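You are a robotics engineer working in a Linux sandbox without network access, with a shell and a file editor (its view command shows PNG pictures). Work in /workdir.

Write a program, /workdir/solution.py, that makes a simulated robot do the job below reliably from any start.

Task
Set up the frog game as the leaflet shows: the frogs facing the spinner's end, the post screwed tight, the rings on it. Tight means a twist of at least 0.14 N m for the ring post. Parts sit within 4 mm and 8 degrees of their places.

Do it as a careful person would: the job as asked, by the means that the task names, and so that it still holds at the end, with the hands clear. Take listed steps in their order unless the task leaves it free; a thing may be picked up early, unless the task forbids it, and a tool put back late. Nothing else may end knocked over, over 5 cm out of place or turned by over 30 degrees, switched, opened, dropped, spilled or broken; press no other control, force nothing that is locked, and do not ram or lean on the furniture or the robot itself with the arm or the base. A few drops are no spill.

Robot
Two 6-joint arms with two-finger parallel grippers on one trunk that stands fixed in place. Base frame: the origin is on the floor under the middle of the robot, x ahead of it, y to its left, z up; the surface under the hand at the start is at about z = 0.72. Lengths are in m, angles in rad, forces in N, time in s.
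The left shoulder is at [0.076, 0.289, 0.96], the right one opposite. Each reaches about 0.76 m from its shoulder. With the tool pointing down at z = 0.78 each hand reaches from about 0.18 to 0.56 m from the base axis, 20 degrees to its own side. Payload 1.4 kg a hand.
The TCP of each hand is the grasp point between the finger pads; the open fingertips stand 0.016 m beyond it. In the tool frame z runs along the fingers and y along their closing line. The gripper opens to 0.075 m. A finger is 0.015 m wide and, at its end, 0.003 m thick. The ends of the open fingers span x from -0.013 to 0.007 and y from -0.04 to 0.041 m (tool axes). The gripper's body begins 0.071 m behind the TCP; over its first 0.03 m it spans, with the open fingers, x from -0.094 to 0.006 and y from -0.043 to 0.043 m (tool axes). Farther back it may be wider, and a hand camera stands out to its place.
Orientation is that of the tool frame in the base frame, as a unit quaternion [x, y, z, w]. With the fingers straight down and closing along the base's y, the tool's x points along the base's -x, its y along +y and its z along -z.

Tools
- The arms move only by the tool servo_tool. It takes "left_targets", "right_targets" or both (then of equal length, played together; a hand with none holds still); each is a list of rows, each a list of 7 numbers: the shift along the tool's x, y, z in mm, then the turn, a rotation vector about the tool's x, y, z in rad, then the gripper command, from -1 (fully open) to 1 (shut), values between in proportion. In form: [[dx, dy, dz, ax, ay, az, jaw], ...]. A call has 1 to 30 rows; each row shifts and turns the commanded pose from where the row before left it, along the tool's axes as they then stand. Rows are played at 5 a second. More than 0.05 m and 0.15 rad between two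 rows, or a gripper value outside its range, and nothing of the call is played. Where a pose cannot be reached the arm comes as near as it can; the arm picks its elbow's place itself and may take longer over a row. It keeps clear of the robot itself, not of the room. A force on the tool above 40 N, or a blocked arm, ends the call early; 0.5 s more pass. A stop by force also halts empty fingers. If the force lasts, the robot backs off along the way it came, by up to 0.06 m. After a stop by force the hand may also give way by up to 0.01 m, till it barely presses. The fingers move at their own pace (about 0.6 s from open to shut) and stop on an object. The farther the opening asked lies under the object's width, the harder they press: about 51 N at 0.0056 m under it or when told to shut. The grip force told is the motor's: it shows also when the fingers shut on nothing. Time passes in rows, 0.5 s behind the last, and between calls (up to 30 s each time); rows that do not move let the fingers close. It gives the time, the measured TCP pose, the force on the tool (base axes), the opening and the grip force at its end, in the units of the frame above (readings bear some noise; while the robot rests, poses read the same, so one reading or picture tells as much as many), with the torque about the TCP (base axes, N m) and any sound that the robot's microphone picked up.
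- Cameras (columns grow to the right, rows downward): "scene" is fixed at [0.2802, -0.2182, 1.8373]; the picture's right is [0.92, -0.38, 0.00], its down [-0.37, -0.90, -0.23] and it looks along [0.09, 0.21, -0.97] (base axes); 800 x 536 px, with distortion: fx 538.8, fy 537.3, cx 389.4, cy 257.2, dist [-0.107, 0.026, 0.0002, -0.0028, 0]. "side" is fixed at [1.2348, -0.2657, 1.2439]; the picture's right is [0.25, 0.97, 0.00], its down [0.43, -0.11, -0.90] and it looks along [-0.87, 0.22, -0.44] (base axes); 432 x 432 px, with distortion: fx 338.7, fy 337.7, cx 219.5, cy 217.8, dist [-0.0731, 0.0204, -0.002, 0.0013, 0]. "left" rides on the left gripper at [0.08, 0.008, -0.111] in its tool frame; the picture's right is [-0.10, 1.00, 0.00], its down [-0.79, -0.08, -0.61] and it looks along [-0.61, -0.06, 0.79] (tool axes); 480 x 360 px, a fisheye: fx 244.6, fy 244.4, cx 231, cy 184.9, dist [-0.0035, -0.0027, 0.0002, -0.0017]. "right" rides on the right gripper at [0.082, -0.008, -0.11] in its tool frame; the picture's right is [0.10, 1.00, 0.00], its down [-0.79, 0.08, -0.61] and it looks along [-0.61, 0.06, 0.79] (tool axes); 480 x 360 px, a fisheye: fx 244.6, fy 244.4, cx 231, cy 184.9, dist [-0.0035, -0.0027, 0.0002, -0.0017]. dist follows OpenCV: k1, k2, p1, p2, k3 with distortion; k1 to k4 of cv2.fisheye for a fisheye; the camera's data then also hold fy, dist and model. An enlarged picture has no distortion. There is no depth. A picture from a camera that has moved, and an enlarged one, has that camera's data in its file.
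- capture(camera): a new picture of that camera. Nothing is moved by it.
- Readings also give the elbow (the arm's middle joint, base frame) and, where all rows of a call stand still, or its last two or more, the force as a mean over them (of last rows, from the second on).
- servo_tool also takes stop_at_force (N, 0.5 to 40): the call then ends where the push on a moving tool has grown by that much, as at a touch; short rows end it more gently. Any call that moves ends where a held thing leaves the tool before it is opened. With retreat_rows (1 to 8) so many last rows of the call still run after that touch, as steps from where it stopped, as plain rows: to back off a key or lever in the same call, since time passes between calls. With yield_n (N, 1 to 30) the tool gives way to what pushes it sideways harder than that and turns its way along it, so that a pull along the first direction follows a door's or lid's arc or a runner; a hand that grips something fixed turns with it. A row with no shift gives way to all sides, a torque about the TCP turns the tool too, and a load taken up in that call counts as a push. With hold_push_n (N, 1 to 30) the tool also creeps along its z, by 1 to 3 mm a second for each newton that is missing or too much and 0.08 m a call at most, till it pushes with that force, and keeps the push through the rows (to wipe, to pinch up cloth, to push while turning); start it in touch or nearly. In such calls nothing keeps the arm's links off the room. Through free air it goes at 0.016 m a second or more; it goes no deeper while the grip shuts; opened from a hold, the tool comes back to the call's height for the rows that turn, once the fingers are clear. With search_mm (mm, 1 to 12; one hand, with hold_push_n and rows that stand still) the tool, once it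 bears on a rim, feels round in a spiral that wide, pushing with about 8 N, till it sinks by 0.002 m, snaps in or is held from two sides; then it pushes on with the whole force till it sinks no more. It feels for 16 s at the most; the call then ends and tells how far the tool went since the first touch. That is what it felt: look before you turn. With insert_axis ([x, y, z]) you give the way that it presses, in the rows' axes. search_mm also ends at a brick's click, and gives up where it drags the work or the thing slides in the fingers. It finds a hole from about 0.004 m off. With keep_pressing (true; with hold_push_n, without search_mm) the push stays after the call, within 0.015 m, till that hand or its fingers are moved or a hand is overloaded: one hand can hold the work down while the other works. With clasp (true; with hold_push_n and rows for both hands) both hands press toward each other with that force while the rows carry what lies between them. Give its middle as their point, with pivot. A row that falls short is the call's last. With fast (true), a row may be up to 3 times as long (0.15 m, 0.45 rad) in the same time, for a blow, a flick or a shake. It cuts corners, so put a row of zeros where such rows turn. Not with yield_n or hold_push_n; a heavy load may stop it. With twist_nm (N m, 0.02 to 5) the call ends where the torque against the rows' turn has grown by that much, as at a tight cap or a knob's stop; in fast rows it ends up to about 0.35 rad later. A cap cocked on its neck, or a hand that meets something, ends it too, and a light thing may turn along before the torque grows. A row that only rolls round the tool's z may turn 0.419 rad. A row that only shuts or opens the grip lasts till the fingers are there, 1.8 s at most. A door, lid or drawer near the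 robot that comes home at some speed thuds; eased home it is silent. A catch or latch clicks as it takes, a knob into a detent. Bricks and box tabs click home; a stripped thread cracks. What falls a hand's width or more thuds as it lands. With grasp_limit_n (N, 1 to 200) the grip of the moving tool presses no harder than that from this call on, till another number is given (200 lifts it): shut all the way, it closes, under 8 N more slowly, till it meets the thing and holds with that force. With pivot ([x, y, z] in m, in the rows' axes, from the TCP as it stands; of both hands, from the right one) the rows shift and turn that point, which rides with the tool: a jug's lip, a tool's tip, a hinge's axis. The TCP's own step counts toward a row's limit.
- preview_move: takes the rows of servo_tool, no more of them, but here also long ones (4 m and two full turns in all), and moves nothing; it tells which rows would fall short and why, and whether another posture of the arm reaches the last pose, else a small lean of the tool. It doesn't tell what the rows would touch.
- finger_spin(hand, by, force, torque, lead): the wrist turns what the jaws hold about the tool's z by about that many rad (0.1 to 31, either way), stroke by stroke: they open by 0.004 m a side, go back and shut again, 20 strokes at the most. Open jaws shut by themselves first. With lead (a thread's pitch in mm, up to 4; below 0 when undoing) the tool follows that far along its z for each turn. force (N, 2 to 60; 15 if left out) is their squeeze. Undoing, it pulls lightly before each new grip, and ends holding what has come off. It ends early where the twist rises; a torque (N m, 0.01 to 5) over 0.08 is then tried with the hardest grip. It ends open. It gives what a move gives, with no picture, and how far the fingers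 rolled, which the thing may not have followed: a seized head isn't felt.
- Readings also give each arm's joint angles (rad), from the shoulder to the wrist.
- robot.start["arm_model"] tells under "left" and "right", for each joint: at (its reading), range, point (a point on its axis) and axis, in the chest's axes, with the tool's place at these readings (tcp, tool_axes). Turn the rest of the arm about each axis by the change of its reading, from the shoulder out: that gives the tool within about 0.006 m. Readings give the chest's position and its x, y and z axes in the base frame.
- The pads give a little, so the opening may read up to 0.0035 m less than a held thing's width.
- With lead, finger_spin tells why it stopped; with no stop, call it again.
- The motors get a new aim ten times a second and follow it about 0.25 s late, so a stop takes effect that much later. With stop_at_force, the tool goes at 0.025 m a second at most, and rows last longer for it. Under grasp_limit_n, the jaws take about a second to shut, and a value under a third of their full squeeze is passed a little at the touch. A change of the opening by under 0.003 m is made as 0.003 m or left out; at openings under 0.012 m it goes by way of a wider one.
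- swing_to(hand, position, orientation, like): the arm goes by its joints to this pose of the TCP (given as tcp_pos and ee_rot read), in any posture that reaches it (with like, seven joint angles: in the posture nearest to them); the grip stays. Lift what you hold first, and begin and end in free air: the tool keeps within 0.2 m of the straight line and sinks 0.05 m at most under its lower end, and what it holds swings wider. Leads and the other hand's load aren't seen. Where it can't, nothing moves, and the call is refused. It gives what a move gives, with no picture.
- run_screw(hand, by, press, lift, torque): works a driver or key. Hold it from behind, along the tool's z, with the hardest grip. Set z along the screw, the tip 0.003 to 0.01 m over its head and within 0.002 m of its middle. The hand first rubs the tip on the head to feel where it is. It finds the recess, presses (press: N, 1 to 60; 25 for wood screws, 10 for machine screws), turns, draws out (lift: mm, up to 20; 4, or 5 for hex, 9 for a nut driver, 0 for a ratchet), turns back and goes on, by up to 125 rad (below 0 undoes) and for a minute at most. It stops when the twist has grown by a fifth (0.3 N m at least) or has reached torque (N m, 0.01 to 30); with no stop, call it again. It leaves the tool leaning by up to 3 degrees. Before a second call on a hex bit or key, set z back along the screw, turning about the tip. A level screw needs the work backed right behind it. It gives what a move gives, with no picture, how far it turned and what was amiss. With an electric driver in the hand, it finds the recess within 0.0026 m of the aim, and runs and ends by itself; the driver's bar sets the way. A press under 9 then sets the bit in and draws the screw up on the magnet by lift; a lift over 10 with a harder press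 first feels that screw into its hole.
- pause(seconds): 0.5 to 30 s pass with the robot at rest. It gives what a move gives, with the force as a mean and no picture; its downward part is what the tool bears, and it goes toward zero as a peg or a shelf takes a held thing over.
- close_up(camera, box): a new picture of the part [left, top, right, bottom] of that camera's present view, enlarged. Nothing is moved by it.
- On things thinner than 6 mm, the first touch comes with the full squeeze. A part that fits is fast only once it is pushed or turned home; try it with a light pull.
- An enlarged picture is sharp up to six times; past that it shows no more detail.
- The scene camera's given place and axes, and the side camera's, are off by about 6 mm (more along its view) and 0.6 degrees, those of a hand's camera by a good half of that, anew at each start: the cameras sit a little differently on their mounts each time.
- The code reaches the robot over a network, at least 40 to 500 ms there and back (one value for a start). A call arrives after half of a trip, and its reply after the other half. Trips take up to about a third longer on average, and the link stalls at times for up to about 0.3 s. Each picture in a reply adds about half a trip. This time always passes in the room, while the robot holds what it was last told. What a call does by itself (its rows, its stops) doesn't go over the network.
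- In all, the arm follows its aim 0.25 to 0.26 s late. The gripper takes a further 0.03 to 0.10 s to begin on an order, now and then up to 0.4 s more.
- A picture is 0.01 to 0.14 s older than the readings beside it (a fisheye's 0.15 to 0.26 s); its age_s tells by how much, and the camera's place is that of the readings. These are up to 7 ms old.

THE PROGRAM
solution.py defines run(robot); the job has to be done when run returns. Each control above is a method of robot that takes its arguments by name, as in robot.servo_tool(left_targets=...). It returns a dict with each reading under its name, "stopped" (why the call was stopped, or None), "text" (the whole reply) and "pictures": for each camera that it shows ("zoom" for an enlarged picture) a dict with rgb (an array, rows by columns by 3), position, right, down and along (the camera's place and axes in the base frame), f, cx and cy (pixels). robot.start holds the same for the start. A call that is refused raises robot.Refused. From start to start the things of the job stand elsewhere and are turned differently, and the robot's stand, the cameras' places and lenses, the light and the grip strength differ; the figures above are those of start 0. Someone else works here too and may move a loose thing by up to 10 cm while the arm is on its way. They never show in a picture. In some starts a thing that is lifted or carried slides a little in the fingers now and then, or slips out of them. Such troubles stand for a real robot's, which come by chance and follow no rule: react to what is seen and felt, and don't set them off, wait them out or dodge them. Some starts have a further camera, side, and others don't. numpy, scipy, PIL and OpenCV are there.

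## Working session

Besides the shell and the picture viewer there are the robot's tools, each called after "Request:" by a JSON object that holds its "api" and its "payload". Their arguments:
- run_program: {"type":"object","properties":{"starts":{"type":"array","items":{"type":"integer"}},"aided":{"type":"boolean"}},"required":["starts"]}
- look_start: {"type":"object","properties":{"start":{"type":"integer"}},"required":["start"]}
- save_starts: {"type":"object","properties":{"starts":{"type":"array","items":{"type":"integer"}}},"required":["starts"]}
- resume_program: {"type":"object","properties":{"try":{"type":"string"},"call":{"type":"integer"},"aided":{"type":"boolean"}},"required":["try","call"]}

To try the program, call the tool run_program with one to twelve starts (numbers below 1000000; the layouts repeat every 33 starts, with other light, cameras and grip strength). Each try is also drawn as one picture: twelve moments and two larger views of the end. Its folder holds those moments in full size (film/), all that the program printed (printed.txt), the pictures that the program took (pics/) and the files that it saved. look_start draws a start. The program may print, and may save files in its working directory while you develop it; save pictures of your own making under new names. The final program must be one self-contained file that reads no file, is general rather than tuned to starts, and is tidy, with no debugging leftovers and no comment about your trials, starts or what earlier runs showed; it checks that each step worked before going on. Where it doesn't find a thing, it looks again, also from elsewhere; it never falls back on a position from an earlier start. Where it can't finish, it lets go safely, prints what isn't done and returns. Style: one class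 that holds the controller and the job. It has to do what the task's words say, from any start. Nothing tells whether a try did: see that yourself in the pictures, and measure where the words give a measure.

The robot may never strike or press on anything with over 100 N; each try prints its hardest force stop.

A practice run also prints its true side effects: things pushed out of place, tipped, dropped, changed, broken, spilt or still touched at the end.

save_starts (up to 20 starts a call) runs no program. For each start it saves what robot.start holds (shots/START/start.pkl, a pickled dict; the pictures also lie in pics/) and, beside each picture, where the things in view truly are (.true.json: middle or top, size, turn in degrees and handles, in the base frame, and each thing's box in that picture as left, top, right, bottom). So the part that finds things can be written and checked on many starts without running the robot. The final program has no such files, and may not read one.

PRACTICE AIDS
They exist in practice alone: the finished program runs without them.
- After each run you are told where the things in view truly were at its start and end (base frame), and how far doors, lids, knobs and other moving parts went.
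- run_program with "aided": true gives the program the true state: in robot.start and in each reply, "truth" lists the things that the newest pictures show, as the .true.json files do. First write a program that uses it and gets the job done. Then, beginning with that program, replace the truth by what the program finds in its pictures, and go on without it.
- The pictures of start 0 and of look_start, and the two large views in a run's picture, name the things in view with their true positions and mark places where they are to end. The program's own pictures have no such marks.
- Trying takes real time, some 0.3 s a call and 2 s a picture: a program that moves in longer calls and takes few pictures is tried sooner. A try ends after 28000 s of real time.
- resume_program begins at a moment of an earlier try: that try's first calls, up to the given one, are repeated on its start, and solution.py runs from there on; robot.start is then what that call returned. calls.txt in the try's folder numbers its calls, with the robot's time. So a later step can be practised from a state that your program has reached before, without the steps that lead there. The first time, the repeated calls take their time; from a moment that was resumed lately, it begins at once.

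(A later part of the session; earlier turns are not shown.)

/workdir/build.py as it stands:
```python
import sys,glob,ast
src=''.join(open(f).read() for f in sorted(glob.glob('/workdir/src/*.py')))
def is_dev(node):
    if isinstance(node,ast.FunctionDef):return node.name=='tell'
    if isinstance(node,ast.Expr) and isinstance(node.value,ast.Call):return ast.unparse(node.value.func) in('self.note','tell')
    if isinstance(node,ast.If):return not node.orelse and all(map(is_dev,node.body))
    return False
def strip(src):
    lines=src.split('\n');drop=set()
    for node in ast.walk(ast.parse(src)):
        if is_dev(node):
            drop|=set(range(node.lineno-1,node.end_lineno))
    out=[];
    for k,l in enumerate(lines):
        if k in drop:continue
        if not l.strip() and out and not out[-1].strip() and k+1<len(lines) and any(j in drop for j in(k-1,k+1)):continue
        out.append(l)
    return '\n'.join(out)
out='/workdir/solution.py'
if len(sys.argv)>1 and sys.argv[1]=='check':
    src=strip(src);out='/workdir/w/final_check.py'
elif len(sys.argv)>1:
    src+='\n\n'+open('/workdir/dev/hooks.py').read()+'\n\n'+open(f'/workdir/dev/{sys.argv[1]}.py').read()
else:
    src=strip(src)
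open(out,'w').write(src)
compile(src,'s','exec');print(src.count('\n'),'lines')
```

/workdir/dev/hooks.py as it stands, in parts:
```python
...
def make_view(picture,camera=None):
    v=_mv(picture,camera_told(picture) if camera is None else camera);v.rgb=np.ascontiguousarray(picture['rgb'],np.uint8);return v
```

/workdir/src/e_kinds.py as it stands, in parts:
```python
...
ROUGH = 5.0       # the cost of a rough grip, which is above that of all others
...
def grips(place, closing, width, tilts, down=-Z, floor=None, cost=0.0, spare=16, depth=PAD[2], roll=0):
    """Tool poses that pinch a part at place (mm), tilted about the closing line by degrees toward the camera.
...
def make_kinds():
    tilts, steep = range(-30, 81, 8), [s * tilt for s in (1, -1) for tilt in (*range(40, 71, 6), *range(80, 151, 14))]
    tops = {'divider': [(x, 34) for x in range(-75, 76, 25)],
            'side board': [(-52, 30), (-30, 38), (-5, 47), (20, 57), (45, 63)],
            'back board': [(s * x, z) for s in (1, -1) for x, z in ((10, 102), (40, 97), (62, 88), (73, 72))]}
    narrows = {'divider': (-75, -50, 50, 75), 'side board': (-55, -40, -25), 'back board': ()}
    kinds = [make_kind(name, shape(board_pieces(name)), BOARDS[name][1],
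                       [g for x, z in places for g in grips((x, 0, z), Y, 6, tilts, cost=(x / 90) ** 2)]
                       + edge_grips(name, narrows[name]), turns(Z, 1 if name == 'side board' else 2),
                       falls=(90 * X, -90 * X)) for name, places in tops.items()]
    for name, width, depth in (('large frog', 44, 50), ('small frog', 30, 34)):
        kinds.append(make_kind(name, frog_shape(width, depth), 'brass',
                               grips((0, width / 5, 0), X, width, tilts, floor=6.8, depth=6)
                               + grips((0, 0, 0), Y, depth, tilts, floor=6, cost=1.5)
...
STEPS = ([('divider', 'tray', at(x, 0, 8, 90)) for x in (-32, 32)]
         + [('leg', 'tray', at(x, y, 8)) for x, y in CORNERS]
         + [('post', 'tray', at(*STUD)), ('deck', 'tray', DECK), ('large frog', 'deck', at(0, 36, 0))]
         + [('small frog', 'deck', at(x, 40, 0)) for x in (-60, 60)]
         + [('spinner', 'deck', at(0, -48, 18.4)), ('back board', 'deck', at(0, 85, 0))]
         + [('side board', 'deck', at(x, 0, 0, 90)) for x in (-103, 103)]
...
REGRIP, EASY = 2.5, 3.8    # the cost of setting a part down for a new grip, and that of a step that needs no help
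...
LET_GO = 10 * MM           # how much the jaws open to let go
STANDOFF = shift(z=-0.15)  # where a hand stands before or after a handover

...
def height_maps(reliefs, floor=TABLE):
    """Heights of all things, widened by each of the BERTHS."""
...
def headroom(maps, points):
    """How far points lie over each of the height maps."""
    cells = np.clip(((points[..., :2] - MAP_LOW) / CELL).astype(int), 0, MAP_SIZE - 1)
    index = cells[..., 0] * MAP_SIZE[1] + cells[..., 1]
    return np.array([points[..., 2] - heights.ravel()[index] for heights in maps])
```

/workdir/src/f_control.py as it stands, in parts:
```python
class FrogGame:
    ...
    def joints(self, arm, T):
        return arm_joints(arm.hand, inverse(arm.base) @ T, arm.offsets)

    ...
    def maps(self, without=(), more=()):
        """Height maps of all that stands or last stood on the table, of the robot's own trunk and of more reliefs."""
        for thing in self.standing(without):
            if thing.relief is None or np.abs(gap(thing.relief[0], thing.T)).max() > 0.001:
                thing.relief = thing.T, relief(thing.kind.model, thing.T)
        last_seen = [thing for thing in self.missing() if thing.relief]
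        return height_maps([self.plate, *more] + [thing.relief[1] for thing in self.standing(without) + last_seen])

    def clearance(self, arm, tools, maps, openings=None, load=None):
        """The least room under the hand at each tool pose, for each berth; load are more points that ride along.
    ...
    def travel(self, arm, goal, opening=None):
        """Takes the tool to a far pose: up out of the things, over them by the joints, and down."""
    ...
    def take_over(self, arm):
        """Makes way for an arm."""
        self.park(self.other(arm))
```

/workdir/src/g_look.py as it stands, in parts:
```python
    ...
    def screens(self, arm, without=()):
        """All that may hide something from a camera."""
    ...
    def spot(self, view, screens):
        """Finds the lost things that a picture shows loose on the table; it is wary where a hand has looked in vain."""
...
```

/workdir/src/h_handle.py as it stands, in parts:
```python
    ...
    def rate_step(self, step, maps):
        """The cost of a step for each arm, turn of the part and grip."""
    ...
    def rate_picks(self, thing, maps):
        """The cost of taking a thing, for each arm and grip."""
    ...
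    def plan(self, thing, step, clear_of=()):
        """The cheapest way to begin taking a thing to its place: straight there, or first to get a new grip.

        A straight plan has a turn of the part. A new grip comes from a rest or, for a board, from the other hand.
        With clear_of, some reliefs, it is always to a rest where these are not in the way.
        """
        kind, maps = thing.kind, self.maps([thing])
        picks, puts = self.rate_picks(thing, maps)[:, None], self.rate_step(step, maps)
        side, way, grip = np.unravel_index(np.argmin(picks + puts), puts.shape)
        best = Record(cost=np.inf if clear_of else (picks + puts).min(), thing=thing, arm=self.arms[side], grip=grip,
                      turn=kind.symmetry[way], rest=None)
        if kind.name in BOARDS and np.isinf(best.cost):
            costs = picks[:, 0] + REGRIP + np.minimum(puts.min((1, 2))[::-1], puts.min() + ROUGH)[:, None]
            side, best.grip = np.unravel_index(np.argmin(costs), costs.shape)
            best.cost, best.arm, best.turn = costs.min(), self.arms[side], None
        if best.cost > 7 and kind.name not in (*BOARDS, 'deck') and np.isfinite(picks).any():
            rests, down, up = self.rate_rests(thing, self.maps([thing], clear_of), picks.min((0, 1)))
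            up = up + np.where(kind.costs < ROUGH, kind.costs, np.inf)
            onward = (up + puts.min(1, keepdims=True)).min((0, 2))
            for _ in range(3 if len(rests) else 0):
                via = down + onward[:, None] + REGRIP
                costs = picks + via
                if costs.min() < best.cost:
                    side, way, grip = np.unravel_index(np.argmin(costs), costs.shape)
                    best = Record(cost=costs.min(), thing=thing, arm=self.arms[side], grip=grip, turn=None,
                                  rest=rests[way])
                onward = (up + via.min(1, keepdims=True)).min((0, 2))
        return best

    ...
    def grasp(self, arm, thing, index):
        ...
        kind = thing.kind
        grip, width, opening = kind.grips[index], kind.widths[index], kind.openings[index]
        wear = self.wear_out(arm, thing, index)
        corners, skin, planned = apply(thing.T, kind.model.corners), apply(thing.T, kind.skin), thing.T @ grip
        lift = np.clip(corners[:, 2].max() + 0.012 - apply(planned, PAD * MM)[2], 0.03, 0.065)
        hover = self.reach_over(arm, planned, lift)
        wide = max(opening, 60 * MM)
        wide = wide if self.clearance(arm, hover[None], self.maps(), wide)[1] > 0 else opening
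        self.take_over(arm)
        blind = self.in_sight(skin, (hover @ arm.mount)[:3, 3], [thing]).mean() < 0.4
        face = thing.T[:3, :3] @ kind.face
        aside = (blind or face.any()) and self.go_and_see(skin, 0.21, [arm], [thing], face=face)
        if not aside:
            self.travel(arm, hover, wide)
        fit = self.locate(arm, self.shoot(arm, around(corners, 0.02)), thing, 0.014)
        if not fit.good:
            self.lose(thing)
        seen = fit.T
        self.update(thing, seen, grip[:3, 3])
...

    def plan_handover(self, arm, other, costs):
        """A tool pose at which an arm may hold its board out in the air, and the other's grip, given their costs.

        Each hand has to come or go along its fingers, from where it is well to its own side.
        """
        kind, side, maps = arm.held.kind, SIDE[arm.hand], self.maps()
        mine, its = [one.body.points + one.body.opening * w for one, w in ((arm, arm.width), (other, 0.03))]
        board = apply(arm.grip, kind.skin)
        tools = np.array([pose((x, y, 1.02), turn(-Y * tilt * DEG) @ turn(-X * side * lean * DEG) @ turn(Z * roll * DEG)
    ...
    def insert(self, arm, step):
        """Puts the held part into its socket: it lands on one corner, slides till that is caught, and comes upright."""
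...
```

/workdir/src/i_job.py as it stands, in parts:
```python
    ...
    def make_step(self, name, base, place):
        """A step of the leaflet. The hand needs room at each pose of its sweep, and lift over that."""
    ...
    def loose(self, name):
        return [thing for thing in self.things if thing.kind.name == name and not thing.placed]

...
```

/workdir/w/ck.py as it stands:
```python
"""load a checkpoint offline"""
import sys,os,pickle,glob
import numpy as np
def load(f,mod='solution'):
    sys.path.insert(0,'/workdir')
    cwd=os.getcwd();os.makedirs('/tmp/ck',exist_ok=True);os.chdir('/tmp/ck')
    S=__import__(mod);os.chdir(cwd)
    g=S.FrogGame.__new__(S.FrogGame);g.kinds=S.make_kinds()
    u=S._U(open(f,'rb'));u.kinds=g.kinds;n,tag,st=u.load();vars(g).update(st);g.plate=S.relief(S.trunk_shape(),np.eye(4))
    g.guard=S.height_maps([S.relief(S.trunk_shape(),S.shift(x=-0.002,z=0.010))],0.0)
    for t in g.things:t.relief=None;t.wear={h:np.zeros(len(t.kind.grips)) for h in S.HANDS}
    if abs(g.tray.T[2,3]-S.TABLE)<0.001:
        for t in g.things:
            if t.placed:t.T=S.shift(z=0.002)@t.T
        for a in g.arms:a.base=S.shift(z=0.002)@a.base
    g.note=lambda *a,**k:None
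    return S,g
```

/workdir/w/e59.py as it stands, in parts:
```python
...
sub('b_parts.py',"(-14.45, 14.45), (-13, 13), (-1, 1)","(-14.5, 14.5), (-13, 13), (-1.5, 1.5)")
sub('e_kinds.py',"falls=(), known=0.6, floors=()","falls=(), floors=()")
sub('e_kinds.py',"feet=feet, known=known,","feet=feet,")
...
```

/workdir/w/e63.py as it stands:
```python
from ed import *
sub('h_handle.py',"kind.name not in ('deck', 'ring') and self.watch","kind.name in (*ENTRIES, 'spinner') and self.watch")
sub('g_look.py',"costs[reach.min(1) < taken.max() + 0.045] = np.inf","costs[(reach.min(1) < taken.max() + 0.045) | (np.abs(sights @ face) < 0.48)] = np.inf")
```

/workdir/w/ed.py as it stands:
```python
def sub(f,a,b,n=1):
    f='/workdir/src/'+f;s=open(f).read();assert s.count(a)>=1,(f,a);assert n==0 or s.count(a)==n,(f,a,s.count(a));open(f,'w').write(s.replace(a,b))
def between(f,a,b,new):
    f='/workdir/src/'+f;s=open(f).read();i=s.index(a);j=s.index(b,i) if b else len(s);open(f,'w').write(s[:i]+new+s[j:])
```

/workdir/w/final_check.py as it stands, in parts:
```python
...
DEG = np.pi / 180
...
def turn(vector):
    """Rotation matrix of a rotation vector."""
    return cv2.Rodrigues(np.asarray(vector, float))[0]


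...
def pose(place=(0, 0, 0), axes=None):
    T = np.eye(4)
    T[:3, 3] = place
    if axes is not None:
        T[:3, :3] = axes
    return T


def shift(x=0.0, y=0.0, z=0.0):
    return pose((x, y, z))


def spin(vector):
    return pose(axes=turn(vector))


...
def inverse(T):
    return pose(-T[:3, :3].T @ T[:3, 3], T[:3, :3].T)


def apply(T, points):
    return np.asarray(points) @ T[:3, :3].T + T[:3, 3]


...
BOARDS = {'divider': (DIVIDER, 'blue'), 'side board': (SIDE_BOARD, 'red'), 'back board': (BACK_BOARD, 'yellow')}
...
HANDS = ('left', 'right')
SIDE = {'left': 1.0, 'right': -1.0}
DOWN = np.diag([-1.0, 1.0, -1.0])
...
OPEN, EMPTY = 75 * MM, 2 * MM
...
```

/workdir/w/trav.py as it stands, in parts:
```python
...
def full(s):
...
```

```bash
cd /workdir && cat > w/an25b.py <<'E'
import sys,glob,time;sys.path.insert(0,'/workdir/w')
from ck import *
S,g=load(glob.glob('/workdir/runs/061_start25/ck_*_14_*.pkl')[0]);g.in_vain=[]
th=g.loose('side board')[0];k=th.kind
v=pickle.load(open(f'/workdir/runs/061_start25/v0495.pkl','rb'))
view=S.make_view(dict(rgb=v['rgb'],f=v['f'],cx=v['centre'][0],cy=v['centre'][1]),v['camera'])
g.spot(view,g.screens(None));maps=g.maps([th])
print([(t.kind.name,t.T[:2,3].round(3)) for t in g.things if not t.placed])
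for arm in g.arms:
    tools=th.T@k.grips
    for i in np.flatnonzero((k.costs>=5)&(tools[:,2,2]<0)):
        print(arm.hand,i,tools[i,:3,3].round(3),tools[i,:3,2].round(2),tools[i,:3,0].round(2),g.joints(arm,tools[i])[1].round(2),(g.clearance(arm,tools[i:i+1],maps,k.openings[i])[:,0]*1e3).round(1),(g.clearance(arm,tools[i:i+1],S.height_maps([g.plate]),k.openings[i])[:,0]*1e3).round(1))
E
OMP_NUM_THREADS=1 python3 w/an25b.py
```

```text
[('stand', array([0.47, 0.43])), ('rack', array([ 0.51, -0.12])), ('side board', array([ 0.28, -0.13])), ('leg rack', array([0.3 , 0.36])), ('ring', array([ 0.24, -0.07])), ('ring', array([ 0.29, -0.24])), ('ring', array([ 0.32, -0.1 ])), ('ring', array([ 0.36, -0.34]))]
left 122 [ 0.23 -0.14  0.74] [ 0.  0. -1.] [-0.99  0.17  0.  ] 0.13 [-39.5 -39.5 -39.5] [-39.5 -39.5 -39.5]
left 123 [ 0.22 -0.14  0.74] [ 0.4  -0.07 -0.91] [-0.9   0.16 -0.41] 0.36 [-82.7 -82.7 -84.7] [-82.7 -82.7 -84.7]
left 124 [ 0.22 -0.14  0.74] [ 0.52 -0.09 -0.85] [-0.84  0.14 -0.53] 0.41 [-100.3 -100.3 -100.3] [-100.3 -100.3 -100.3]
left 125 [ 0.22 -0.14  0.74] [ 0.63 -0.11 -0.77] [-0.75  0.13 -0.64] 0.45 [-118.9 -118.9 -118.9] [-118.9 -118.9 -118.9]
left 126 [ 0.23 -0.14  0.74] [ 0.  0. -1.] [ 0.99 -0.17  0.  ] -0.07 [-111.2 -117.9 -117.9] [-111.2 -117.9 -117.9]
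left 127 [ 0.23 -0.14  0.74] [-0.14  0.02 -0.99] [ 0.98 -0.17 -0.14] -0.12 [-102.9 -102.9 -110.8] [-102.9 -102.9 -110.8]
left 128 [ 0.23 -0.14  0.74] [-0.27  0.05 -0.96] [ 0.95 -0.16 -0.28] -0.18 [ -86.4  -95.4 -104.4] [ -86.4  -95.4 -104.4]
left 129 [ 0.23 -0.14  0.74] [-0.4   0.07 -0.91] [ 0.9  -0.16 -0.41] -0.24 [-69.3 -79.2 -89. ] [-69.3 -79.2 -89. ]
left 130 [ 0.23 -0.14  0.74] [-0.52  0.09 -0.85] [ 0.84 -0.14 -0.53] -0.32 [-41.5 -52.1 -62.7] [-41.5 -52.1 -62.7]
left 131 [ 0.23 -0.14  0.74] [-0.63  0.11 -0.77] [ 0.75 -0.13 -0.64] -0.47 [0.8 0.8 0.8] [0.8 0.8 0.8]
left 132 [ 0.24 -0.14  0.74] [ 0.  0. -1.] [-0.99  0.17  0.  ] 0.05 [-39.5 -39.5 -39.5] [-39.5 -39.5 -39.5]
left 133 [ 0.24 -0.14  0.74] [ 0.14 -0.02 -0.99] [-0.98  0.17 -0.14] 0.19 [-52. -52. -52.] [-52. -52. -52.]
left 134 [ 0.24 -0.14  0.74] [ 0.27 -0.05 -0.96] [-0.95  0.16 -0.28] 0.27 [-66.5 -66.5 -66.5] [-66.5 -66.5 -66.5]
left 135 [ 0.24 -0.14  0.74] [ 0.4  -0.07 -0.91] [-0.9   0.16 -0.41] 0.33 [-82.7 -82.7 -82.7] [-82.7 -82.7 -82.7]
left 136 [ 0.23 -0.14  0.74] [ 0.52 -0.09 -0.85] [-0.84  0.14 -0.53] 0.39 [-100.3 -100.3 -100.3] [-100.3 -100.3 -100.3]
left 137 [ 0.23 -0.14  0.74] [ 0.63 -0.11 -0.77] [-0.75  0.13 -0.64] 0.43 [-118.9 -118.9 -118.9] [-118.9 -118.9 -118.9]
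left 138 [ 0.24 -0.14  0.74] [ 0.27 -0.05 -0.96] [ 0.95 -0.16  0.28] -0.02 [-126.7 -126.7 -130.5] [-126.7 -126.7 -130.5]
left 139 [ 0.24 -0.14  0.74] [ 0.14 -0.02 -0.99] [ 0.98 -0.17  0.14] -0.05 [-113.3 -118.6 -118.6] [-113.3 -118.6 -118.6]
left 140 [ 0.24 -0.14  0.74] [ 0.  0. -1.] [ 0.99 -0.17  0.  ] -0.09 [-104.5 -104.5 -111.2] [-104.5 -104.5 -111.2]
left 141 [ 0.24 -0.15  0.74] [-0.14  0.02 -0.99] [ 0.98 -0.17 -0.14] -0.14 [-87.1 -95.  -95. ] [-87.1 -95.  -95. ]
left 142 [ 0.24 -0.15  0.74] [-0.27  0.05 -0.96] [ 0.95 -0.16 -0.28] -0.2 [-68.5 -77.5 -86.4] [-68.5 -77.5 -86.4]
left 143 [ 0.24 -0.15  0.74] [-0.4   0.07 -0.91] [ 0.9  -0.16 -0.41] -0.26 [-49.5 -49.5 -59.4] [-49.5 -49.5 -59.4]
left 144 [ 0.25 -0.15  0.74] [-0.52  0.09 -0.85] [ 0.84 -0.14 -0.53] -0.34 [0.8 0.8 0.8] [0.8 0.8 0.8]
left 145 [ 0.25 -0.15  0.74] [-0.63  0.11 -0.77] [ 0.75 -0.13 -0.64] -0.63 [0.8 0.8 0.8] [0.8 0.8 0.8]
left 146 [ 0.26 -0.15  0.74] [ 0.  0. -1.] [-0.99  0.17  0.  ] -0.08 [-39.5 -39.5 -39.5] [-39.5 -39.5 -39.5]
left 147 [ 0.25 -0.15  0.74] [ 0.4  -0.07 -0.91] [-0.9   0.16 -0.41] 0.3 [-82.7 -82.7 -82.7] [-82.7 -82.7 -82.7]
left 148 [ 0.25 -0.15  0.74] [ 0.52 -0.09 -0.85] [-0.84  0.14 -0.53] 0.36 [-100.3 -100.3 -100.3] [-100.3 -100.3 -100.3]
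left 149 [ 0.25 -0.15  0.74] [ 0.63 -0.11 -0.77] [-0.75  0.13 -0.64] 0.41 [-118.9 -118.9 -118.9] [-118.9 -118.9 -118.9]
left 150 [ 0.26 -0.15  0.74] [ 0.  0. -1.] [ 0.99 -0.17  0.  ] -0.11 [ -97.9  -97.9 -104.5] [ -97.9  -97.9 -104.5]
left 151 [ 0.26 -0.15  0.74] [-0.14  0.02 -0.99] [ 0.98 -0.17 -0.14] -0.16 [-79.1 -79.1 -87.1] [-79.1 -79.1 -87.1]
left 152 [ 0.26 -0.15  0.74] [-0.27  0.05 -0.96] [ 0.95 -0.16 -0.28] -0.22 [  0.8 -59.5 -68.5] [  0.8 -59.5 -68.5]
left 153 [ 0.26 -0.15  0.74] [-0.4   0.07 -0.91] [ 0.9  -0.16 -0.41] -0.28 [0.8 0.8 0.8] [0.8 0.8 0.8]
left 154 [ 0.26 -0.15  0.74] [-0.52  0.09 -0.85] [ 0.84 -0.14 -0.53] -0.48 [0.8 0.8 0.8] [0.8 0.8 0.8]
left 155 [ 0.26 -0.15  0.74] [-0.63  0.11 -0.77] [ 0.75 -0.13 -0.64] -0.78 [0.8 0.8 0.8] [0.8 0.8 0.8]
right 122 [ 0.23 -0.14  0.74] [ 0.  0. -1.] [-0.99  0.17  0.  ] 0.61 [-39.5 -39.5 -39.5] [-39.5 -39.5 -39.5]
right 123 [ 0.22 -0.14  0.74] [ 0.4  -0.07 -0.91] [-0.9   0.16 -0.41] 0.34 [-82.7 -82.7 -84.7] [-82.7 -82.7 -84.7]
right 124 [ 0.22 -0.14  0.74] [ 0.52 -0.09 -0.85] [-0.84  0.14 -0.53] 0.28 [-100.3 -100.3 -100.3] [-100.3 -100.3 -100.3]
right 125 [ 0.22 -0.14  0.74] [ 0.63 -0.11 -0.77] [-0.75  0.13 -0.64] 0.24 [-118.9 -118.9 -118.9] [-118.9 -118.9 -118.9]
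right 126 [ 0.23 -0.14  0.74] [ 0.  0. -1.] [ 0.99 -0.17  0.  ] -0.01 [-111.2 -117.9 -117.9] [-111.2 -117.9 -117.9]
right 127 [ 0.23 -0.14  0.74] [-0.14  0.02 -0.99] [ 0.98 -0.17 -0.14] -0.12 [-102.9 -102.9 -110.8] [-102.9 -102.9 -110.8]
right 128 [ 0.23 -0.14  0.74] [-0.27  0.05 -0.96] [ 0.95 -0.16 -0.28] -0.23 [ -86.4  -95.4 -104.4] [ -86.4  -95.4 -104.4]
right 129 [ 0.23 -0.14  0.74] [-0.4   0.07 -0.91] [ 0.9  -0.16 -0.41] -0.34 [-69.3 -79.2 -89. ] [-69.3 -79.2 -89. ]
right 130 [ 0.23 -0.14  0.74] [-0.52  0.09 -0.85] [ 0.84 -0.14 -0.53] -0.44 [-41.5 -52.1 -62.7] [-41.5 -52.1 -62.7]
right 131 [ 0.23 -0.14  0.74] [-0.63  0.11 -0.77] [ 0.75 -0.13 -0.64] -0.54 [0.8 0.8 0.8] [0.8 0.8 0.8]
right 132 [ 0.24 -0.14  0.74] [ 0.  0. -1.] [-0.99  0.17  0.  ] 0.64 [-39.5 -39.5 -39.5] [-39.5 -39.5 -39.5]
right 133 [ 0.24 -0.14  0.74] [ 0.14 -0.02 -0.99] [-0.98  0.17 -0.14] 0.54 [-52. -52. -52.] [-52. -52. -52.]
right 134 [ 0.24 -0.14  0.74] [ 0.27 -0.05 -0.96] [-0.95  0.16 -0.28] 0.44 [-66.5 -66.5 -66.5] [-66.5 -66.5 -66.5]
right 135 [ 0.24 -0.14  0.74] [ 0.4  -0.07 -0.91] [-0.9   0.16 -0.41] 0.36 [-82.7 -82.7 -82.7] [-82.7 -82.7 -82.7]
right 136 [ 0.23 -0.14  0.74] [ 0.52 -0.09 -0.85] [-0.84  0.14 -0.53] 0.29 [-100.3 -100.3 -100.3] [-100.3 -100.3 -100.3]
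right 137 [ 0.23 -0.14  0.74] [ 0.63 -0.11 -0.77] [-0.75  0.13 -0.64] 0.24 [-118.9 -118.9 -118.9] [-118.9 -118.9 -118.9]
right 138 [ 0.24 -0.14  0.74] [ 0.27 -0.05 -0.96] [ 0.95 -0.16  0.28] 0.12 [-126.7 -126.7 -130.5] [-126.7 -126.7 -130.5]
right 139 [ 0.24 -0.14  0.74] [ 0.14 -0.02 -0.99] [ 0.98 -0.17  0.14] 0.02 [-113.3 -118.6 -118.6] [-113.3 -118.6 -118.6]
right 140 [ 0.24 -0.14  0.74] [ 0.  0. -1.] [ 0.99 -0.17  0.  ] -0.08 [-104.5 -104.5 -111.2] [-104.5 -104.5 -111.2]
right 141 [ 0.24 -0.15  0.74] [-0.14  0.02 -0.99] [ 0.98 -0.17 -0.14] -0.19 [-87.1 -95.  -95. ] [-87.1 -95.  -95. ]
right 142 [ 0.24 -0.15  0.74] [-0.27  0.05 -0.96] [ 0.95 -0.16 -0.28] -0.29 [-68.5 -77.5 -86.4] [-68.5 -77.5 -86.4]
right 143 [ 0.24 -0.15  0.74] [-0.4   0.07 -0.91] [ 0.9  -0.16 -0.41] -0.39 [-49.5 -49.5 -59.4] [-49.5 -49.5 -59.4]
right 144 [ 0.25 -0.15  0.74] [-0.52  0.09 -0.85] [ 0.84 -0.14 -0.53] -0.49 [0.8 0.8 0.8] [0.8 0.8 0.8]
right 145 [ 0.25 -0.15  0.74] [-0.63  0.11 -0.77] [ 0.75 -0.13 -0.64] -0.58 [0.8 0.8 0.8] [0.8 0.8 0.8]
right 146 [ 0.26 -0.15  0.74] [ 0.  0. -1.] [-0.99  0.17  0.  ] 0.69 [-39.5 -39.5 -39.5] [-39.5 -39.5 -39.5]
right 147 [ 0.25 -0.15  0.74] [ 0.4  -0.07 -0.91] [-0.9   0.16 -0.41] 0.38 [-82.7 -82.7 -82.7] [-82.7 -82.7 -82.7]
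right 148 [ 0.25 -0.15  0.74] [ 0.52 -0.09 -0.85] [-0.84  0.14 -0.53] 0.3 [-100.3 -100.3 -100.3] [-100.3 -100.3 -100.3]
right 149 [ 0.25 -0.15  0.74] [ 0.63 -0.11 -0.77] [-0.75  0.13 -0.64] 0.24 [-118.9 -118.9 -118.9] [-118.9 -118.9 -118.9]
right 150 [ 0.26 -0.15  0.74] [ 0.  0. -1.] [ 0.99 -0.17  0.  ] -0.15 [ -97.9  -97.9 -104.5] [ -97.9  -97.9 -104.5]
right 151 [ 0.26 -0.15  0.74] [-0.14  0.02 -0.99] [ 0.98 -0.17 -0.14] -0.24 [-79.1 -79.1 -87.1] [-79.1 -79.1 -87.1]
right 152 [ 0.26 -0.15  0.74] [-0.27  0.05 -0.96] [ 0.95 -0.16 -0.28] -0.34 [  0.8 -59.5 -68.5] [  0.8 -59.5 -68.5]
right 153 [ 0.26 -0.15  0.74] [-0.4   0.07 -0.91] [ 0.9  -0.16 -0.41] -0.43 [0.8 0.8 0.8] [0.8 0.8 0.8]
right 154 [ 0.26 -0.15  0.74] [-0.52  0.09 -0.85] [ 0.84 -0.14 -0.53] -0.52 [0.8 0.8 0.8] [0.8 0.8 0.8]
right 155 [ 0.26 -0.15  0.74] [-0.63  0.11 -0.77] [ 0.75 -0.13 -0.64] -0.61 [0.8 0.8 0.8] [0.8 0.8 0.8]
```

```bash
cd /workdir/w && python3 - <<'E'
from ed import *
sub('e_kinds.py',"'side board': (-55, -40, -25)","'side board': (-55, -40, -25, -10, 4)")
sub('e_kinds.py',"'divider': (-75, -50, 50, 75)","'divider': range(-75, 76, 30)")
sub('h_handle.py','''        if kind.name in BOARDS and np.isinf(best.cost):
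            costs = picks[:, 0] + REGRIP + np.minimum(puts.min((1, 2))[::-1], puts.min() + ROUGH)[:, None]
            side, best.grip = np.unravel_index(np.argmin(costs), costs.shape)
            best.cost, best.arm, best.turn = costs.min(), self.arms[side], None
''','''        for side, _, grip in np.argwhere(picks < np.sort(picks, None)[24]) if kind.face.any() and best.cost > 30 else ():
            arm = self.arms[side]
            cost = picks[side, 0, grip] + self.plan_handover(arm, thing, inverse(kind.grips[grip]), puts[1 - side])[0]
            if cost < best.cost:
                best = Record(cost=cost, thing=thing, arm=arm, grip=grip, turn=None, rest=None)
''')
between('h_handle.py','    def plan_handover','        self.take_over(arm)\n        self.travel(arm, tool)\n        self.see_held','''    def plan_handover(self, arm, thing, grip, puts):
        """The cost and tool pose at which an arm that has a board by grip holds it out, and the other arm's grip.

        puts are that arm's costs of the step. Each hand comes or goes along its fingers, from well to its own side.
        """
        kind, other, side, maps = thing.kind, self.other(arm), SIDE[arm.hand], self.maps([thing])
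        costs = np.where(kind.costs < ROUGH, kind.costs + thing.wear[other.hand] + np.minimum(puts.min(0), 12), np.inf)
        mine, its = [one.body.points + one.body.opening * width for one, width in ((arm, 0.05), (other, 0.03))]
        board = apply(grip, kind.skin)
        tools = np.array([pose((x, y, 1.02), turn(-Y * tilt * DEG) @ turn(-X * side * lean * DEG) @ turn(Z * roll * DEG)
                               @ DOWN) for x, y, tilt, lean, roll in itertools.product(
            (0.36, 0.45), (-0.04, 0.04), range(0, 61, 15), range(15, 76, 15), range(-100, 101, 20))])
        tools = tools[self.clearance(arm, tools, maps, OPEN, board)[2] > 0.015]

        def rate(one, tools):
            return sum(self.rate(one, T, np.full(len(T), OPEN), 0.0, maps) for T in (tools, tools @ STANDOFF)) / 2

        def apart(near, far):
            return (side * tools[:, 1, :3] @ near.T).min(1) - (side * tools[:, 1, :3] @ far.T).max(1)

        offers, options = rate(arm, tools), [(np.inf, 0, 0)]
        for index in np.flatnonzero(np.isfinite(costs)):
            T = grip @ kind.grips[index]
            space = np.linalg.norm(mine[:, None] - apply(T, its), axis=2).min()
            if space > 0.02:
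                good = np.flatnonzero(np.isfinite(offers) & (apart(np.r_[board, mine], apply(T @ STANDOFF, its)) > 0.015)
                                      & (apart(apply(STANDOFF, mine), np.r_[board, apply(T, its)]) > 0.015))
                options += zip(offers[good] + rate(other, tools[good] @ T) + costs[index] + 0.3 / space,
                               good, itertools.repeat(index))
        cost, k, index = min(options)
        return cost, tools[k], index

    def hand_over(self, arm, step):
        """Has the other hand take the held board by its faces."""
        thing, kind, other = arm.held, arm.held.kind, self.other(arm)
        puts = self.rate_step(step, self.maps())[HANDS.index(other.hand)]
        cost, tool, index = self.plan_handover(arm, thing, arm.grip, puts)
        self.note('plan handover', cost=cost, index=index, put=puts[:, index].min(), tool=tool[:3, 2:].T.ravel(), take=(tool @ arm.grip @ kind.grips[index])[:3, 2:].T.ravel())
        if np.isinf(cost):
            raise RuntimeError(f'no way was found to hand the {kind.name} over')
''')
sub('e_kinds.py','STANDOFF = shift(z=-0.15)','STANDOFF = shift(z=-0.17)')
E
cd .. && python3 build.py p3 && cat > w/an25.py <<'E'
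import sys,glob,time;sys.path.insert(0,'/workdir/w')
from ck import *
def chain(g,S,th,step):
    k=th.kind;t0=time.time();p=g.plan(th,step)
    if not np.isfinite(p.cost):return 'NONE picks %s'%np.isfinite(g.rate_picks(th,g.maps([th]))).sum(1)
    out=f'{p.cost:.1f} {p.arm.hand} {p.grip} ({time.time()-t0:.0f}s)';arm,index=p.arm,p.grip
    puts=g.rate_step(step,g.maps([th]))
    for n in range(4):
        o=g.other(arm);pu=puts[S.HANDS.index(o.hand)]
        c,tool,index2=g.plan_handover(arm,th,S.inverse(k.grips[index]),pu)
        out+=f' -> {o.hand} {index2} c{c:.1f} put {pu[:,index2].min():.1f}'
        if np.isfinite(pu[:,index2].min()) or np.isinf(c):break
        arm,index=o,index2
    return out
S,g=load(glob.glob('/workdir/runs/061_start25/ck_*_14_*.pkl')[0]);g.in_vain=[]
th=g.loose('side board')[0];k=th.kind
v=pickle.load(open(f'/workdir/runs/061_start25/v0495.pkl','rb'))
view=S.make_view(dict(rgb=v['rgb'],f=v['f'],cx=v['centre'][0],cy=v['centre'][1]),v['camera'])
g.spot(view,g.screens(None))
print(chain(g,S,th,g.make_step(*S.STEPS[14])),flush=True)
rng=np.random.default_rng(int(sys.argv[1]))
for i in range(7):
    s=rng.choice([21,22,25,42]);n=int(rng.choice([0,1,13,14]))
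    S,g=load(glob.glob(f'/workdir/runs/061_start{s}/ck_*_{n}_*.pkl')[0]);step=g.make_step(*S.STEPS[n]);th=g.loose(step.kind.name)[0];k=th.kind;th.lost=False
    maps=g.maps([th]);T0=th.T
    for _ in range(2000):
        rest=k.falls[rng.integers(2)];p=T0[:2,3]+rng.normal(0,0.1,2)
        T=S.pose((*p,S.TABLE))@S.spin(S.Z*rng.uniform(0,7))@S.shift(*-S.apply(rest,k.middle)[:2])@rest
        if S.headroom(maps,S.apply(T,k.skin)*(1,1,0)+(0,0,S.TABLE+0.001))[0].min()>0 and p[0]>0.25:break
    th.T=T;print(s,n,p.round(2),chain(g,S,th,step),flush=True)
E
export OMP_NUM_THREADS=1; python3 w/an25.py 1 > w/o1.txt 2>&1 & python3 w/an25.py 2 > w/o2.txt 2>&1; wait; cat w/o1.txt w/o2.txt
```

```text
2569 lines
NONE picks [0 1]
22 13 [ 0.66 -0.45] NONE picks [0 0]
22 1 [ 0.77 -0.21] NONE picks [0 0]
25 1 [ 0.61 -0.31] NONE picks [0 0]
22 14 [ 0.41 -0.18] 19.5 right 130 (17s) -> left 103 c13.9 put 2.2
42 14 [ 0.71 -0.44] NONE picks [0 0]
22 1 [ 0.76 -0.21] NONE picks [0 0]
42 1 [ 0.75 -0.27] NONE picks [0 0]
NONE picks [0 1]
42 1 [ 0.78 -0.38] NONE picks [0 0]
22 0 [ 0.74 -0.17] NONE picks [0 0]
21 13 [ 0.82 -0.08] NONE picks [0 0]
22 0 [ 0.81 -0.07] NONE picks [0 0]
25 0 [ 0.71 -0.05] NONE picks [0 0]
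22 14 [ 0.4  -0.15] 17.6 right 194 (16s) -> left 103 c11.9 put 2.2
42 13 [ 0.36 -0.28] 13.7 right 182 (17s) -> left 101 c7.9 put 0.8
```

```bash
cd /workdir; ls; wc -l src/*.py; cat build.py; ls w | head -100
```

```text
build.py
dev
old
pics
runs
shots
solution.py
src
start0
trace.txt
w
   266 src/a_geom.py
   166 src/b_parts.py
   280 src/c_vision.py
   100 src/d_arm.py
   251 src/e_kinds.py
   239 src/f_control.py
   338 src/g_look.py
   641 src/h_handle.py
   194 src/i_job.py
  2475 total
import sys,glob,ast
src=''.join(open(f).read() for f in sorted(glob.glob('/workdir/src/*.py')))
def is_dev(node):
    if isinstance(node,ast.FunctionDef):return node.name=='tell'
    if isinstance(node,ast.Expr) and isinstance(node.value,ast.Call):return ast.unparse(node.value.func) in('self.note','tell')
    if isinstance(node,ast.If):return not node.orelse and all(map(is_dev,node.body))
    return False
def strip(src):
    lines=src.split('\n');drop=set()
    for node in ast.walk(ast.parse(src)):
        if is_dev(node):
            drop|=set(range(node.lineno-1,node.end_lineno))
    out=[];
    for k,l in enumerate(lines):
        if k in drop:continue
        if not l.strip() and out and not out[-1].strip() and k+1<len(lines) and any(j in drop for j in(k-1,k+1)):continue
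        out.append(l)
    return '\n'.join(out)
out='/workdir/solution.py'
if len(sys.argv)>1 and sys.argv[1]=='check':
    src=strip(src);out='/workdir/w/final_check.py'
elif len(sys.argv)>1:
    src+='\n\n'+open('/workdir/dev/hooks.py').read()+'\n\n'+open(f'/workdir/dev/{sys.argv[1]}.py').read()
else:
    src=strip(src)
open(out,'w').write(src)
compile(src,'s','exec');print(src.count('\n'),'lines')
an1.py
an23.py
an24.py
an25.py
an25b.py
bias.py
big.py
body.pkl
body.py
body2.py
cal.pkl
cal2.pkl
calfit.py
calhunt.py
ck.py
crop.py
dbg.py
dbg2.py
dbg3.py
deck.png
dist.py
drag.py
drop.py
e1.py
e2.py
e43.py
e45.py
e46.py
e47.py
e52.py
e53.py
e54.py
e55.py
e59.py
e60.py
e61.py
e62.py
e63.py
ed.py
f1.txt
f2.txt
fallen.py
feas.py
final_check.py
fing.pkl
fing.py
fit1.py
fit2.py
fit3.py
fit4.py
fit5.py
fit6.py
fit7.py
fm.py
foot.py
foot2.py
fr.py
fr2.py
fr3.py
frog.py
full.py
full54.txt
grip.py
held.py
l.txt
lay.py
leaf.png
leaf.py
leg.py
legs.py
lint.py
m.png
m1.png
m2.png
m3.png
mkworlds.py
mont.py
np_102_la.png
np_104_si.png
np_104_sp.png
np_108_sm.png
np_108_sp.png
o.png
o.txt
o1.txt
o2.txt
oor.py
parts1.py
parts2.py
plan.py
plot.py
post.py
post2.py
rect.py
reloc.py
s1.py
s2.py
s3.py
s4.py
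s5.py
```

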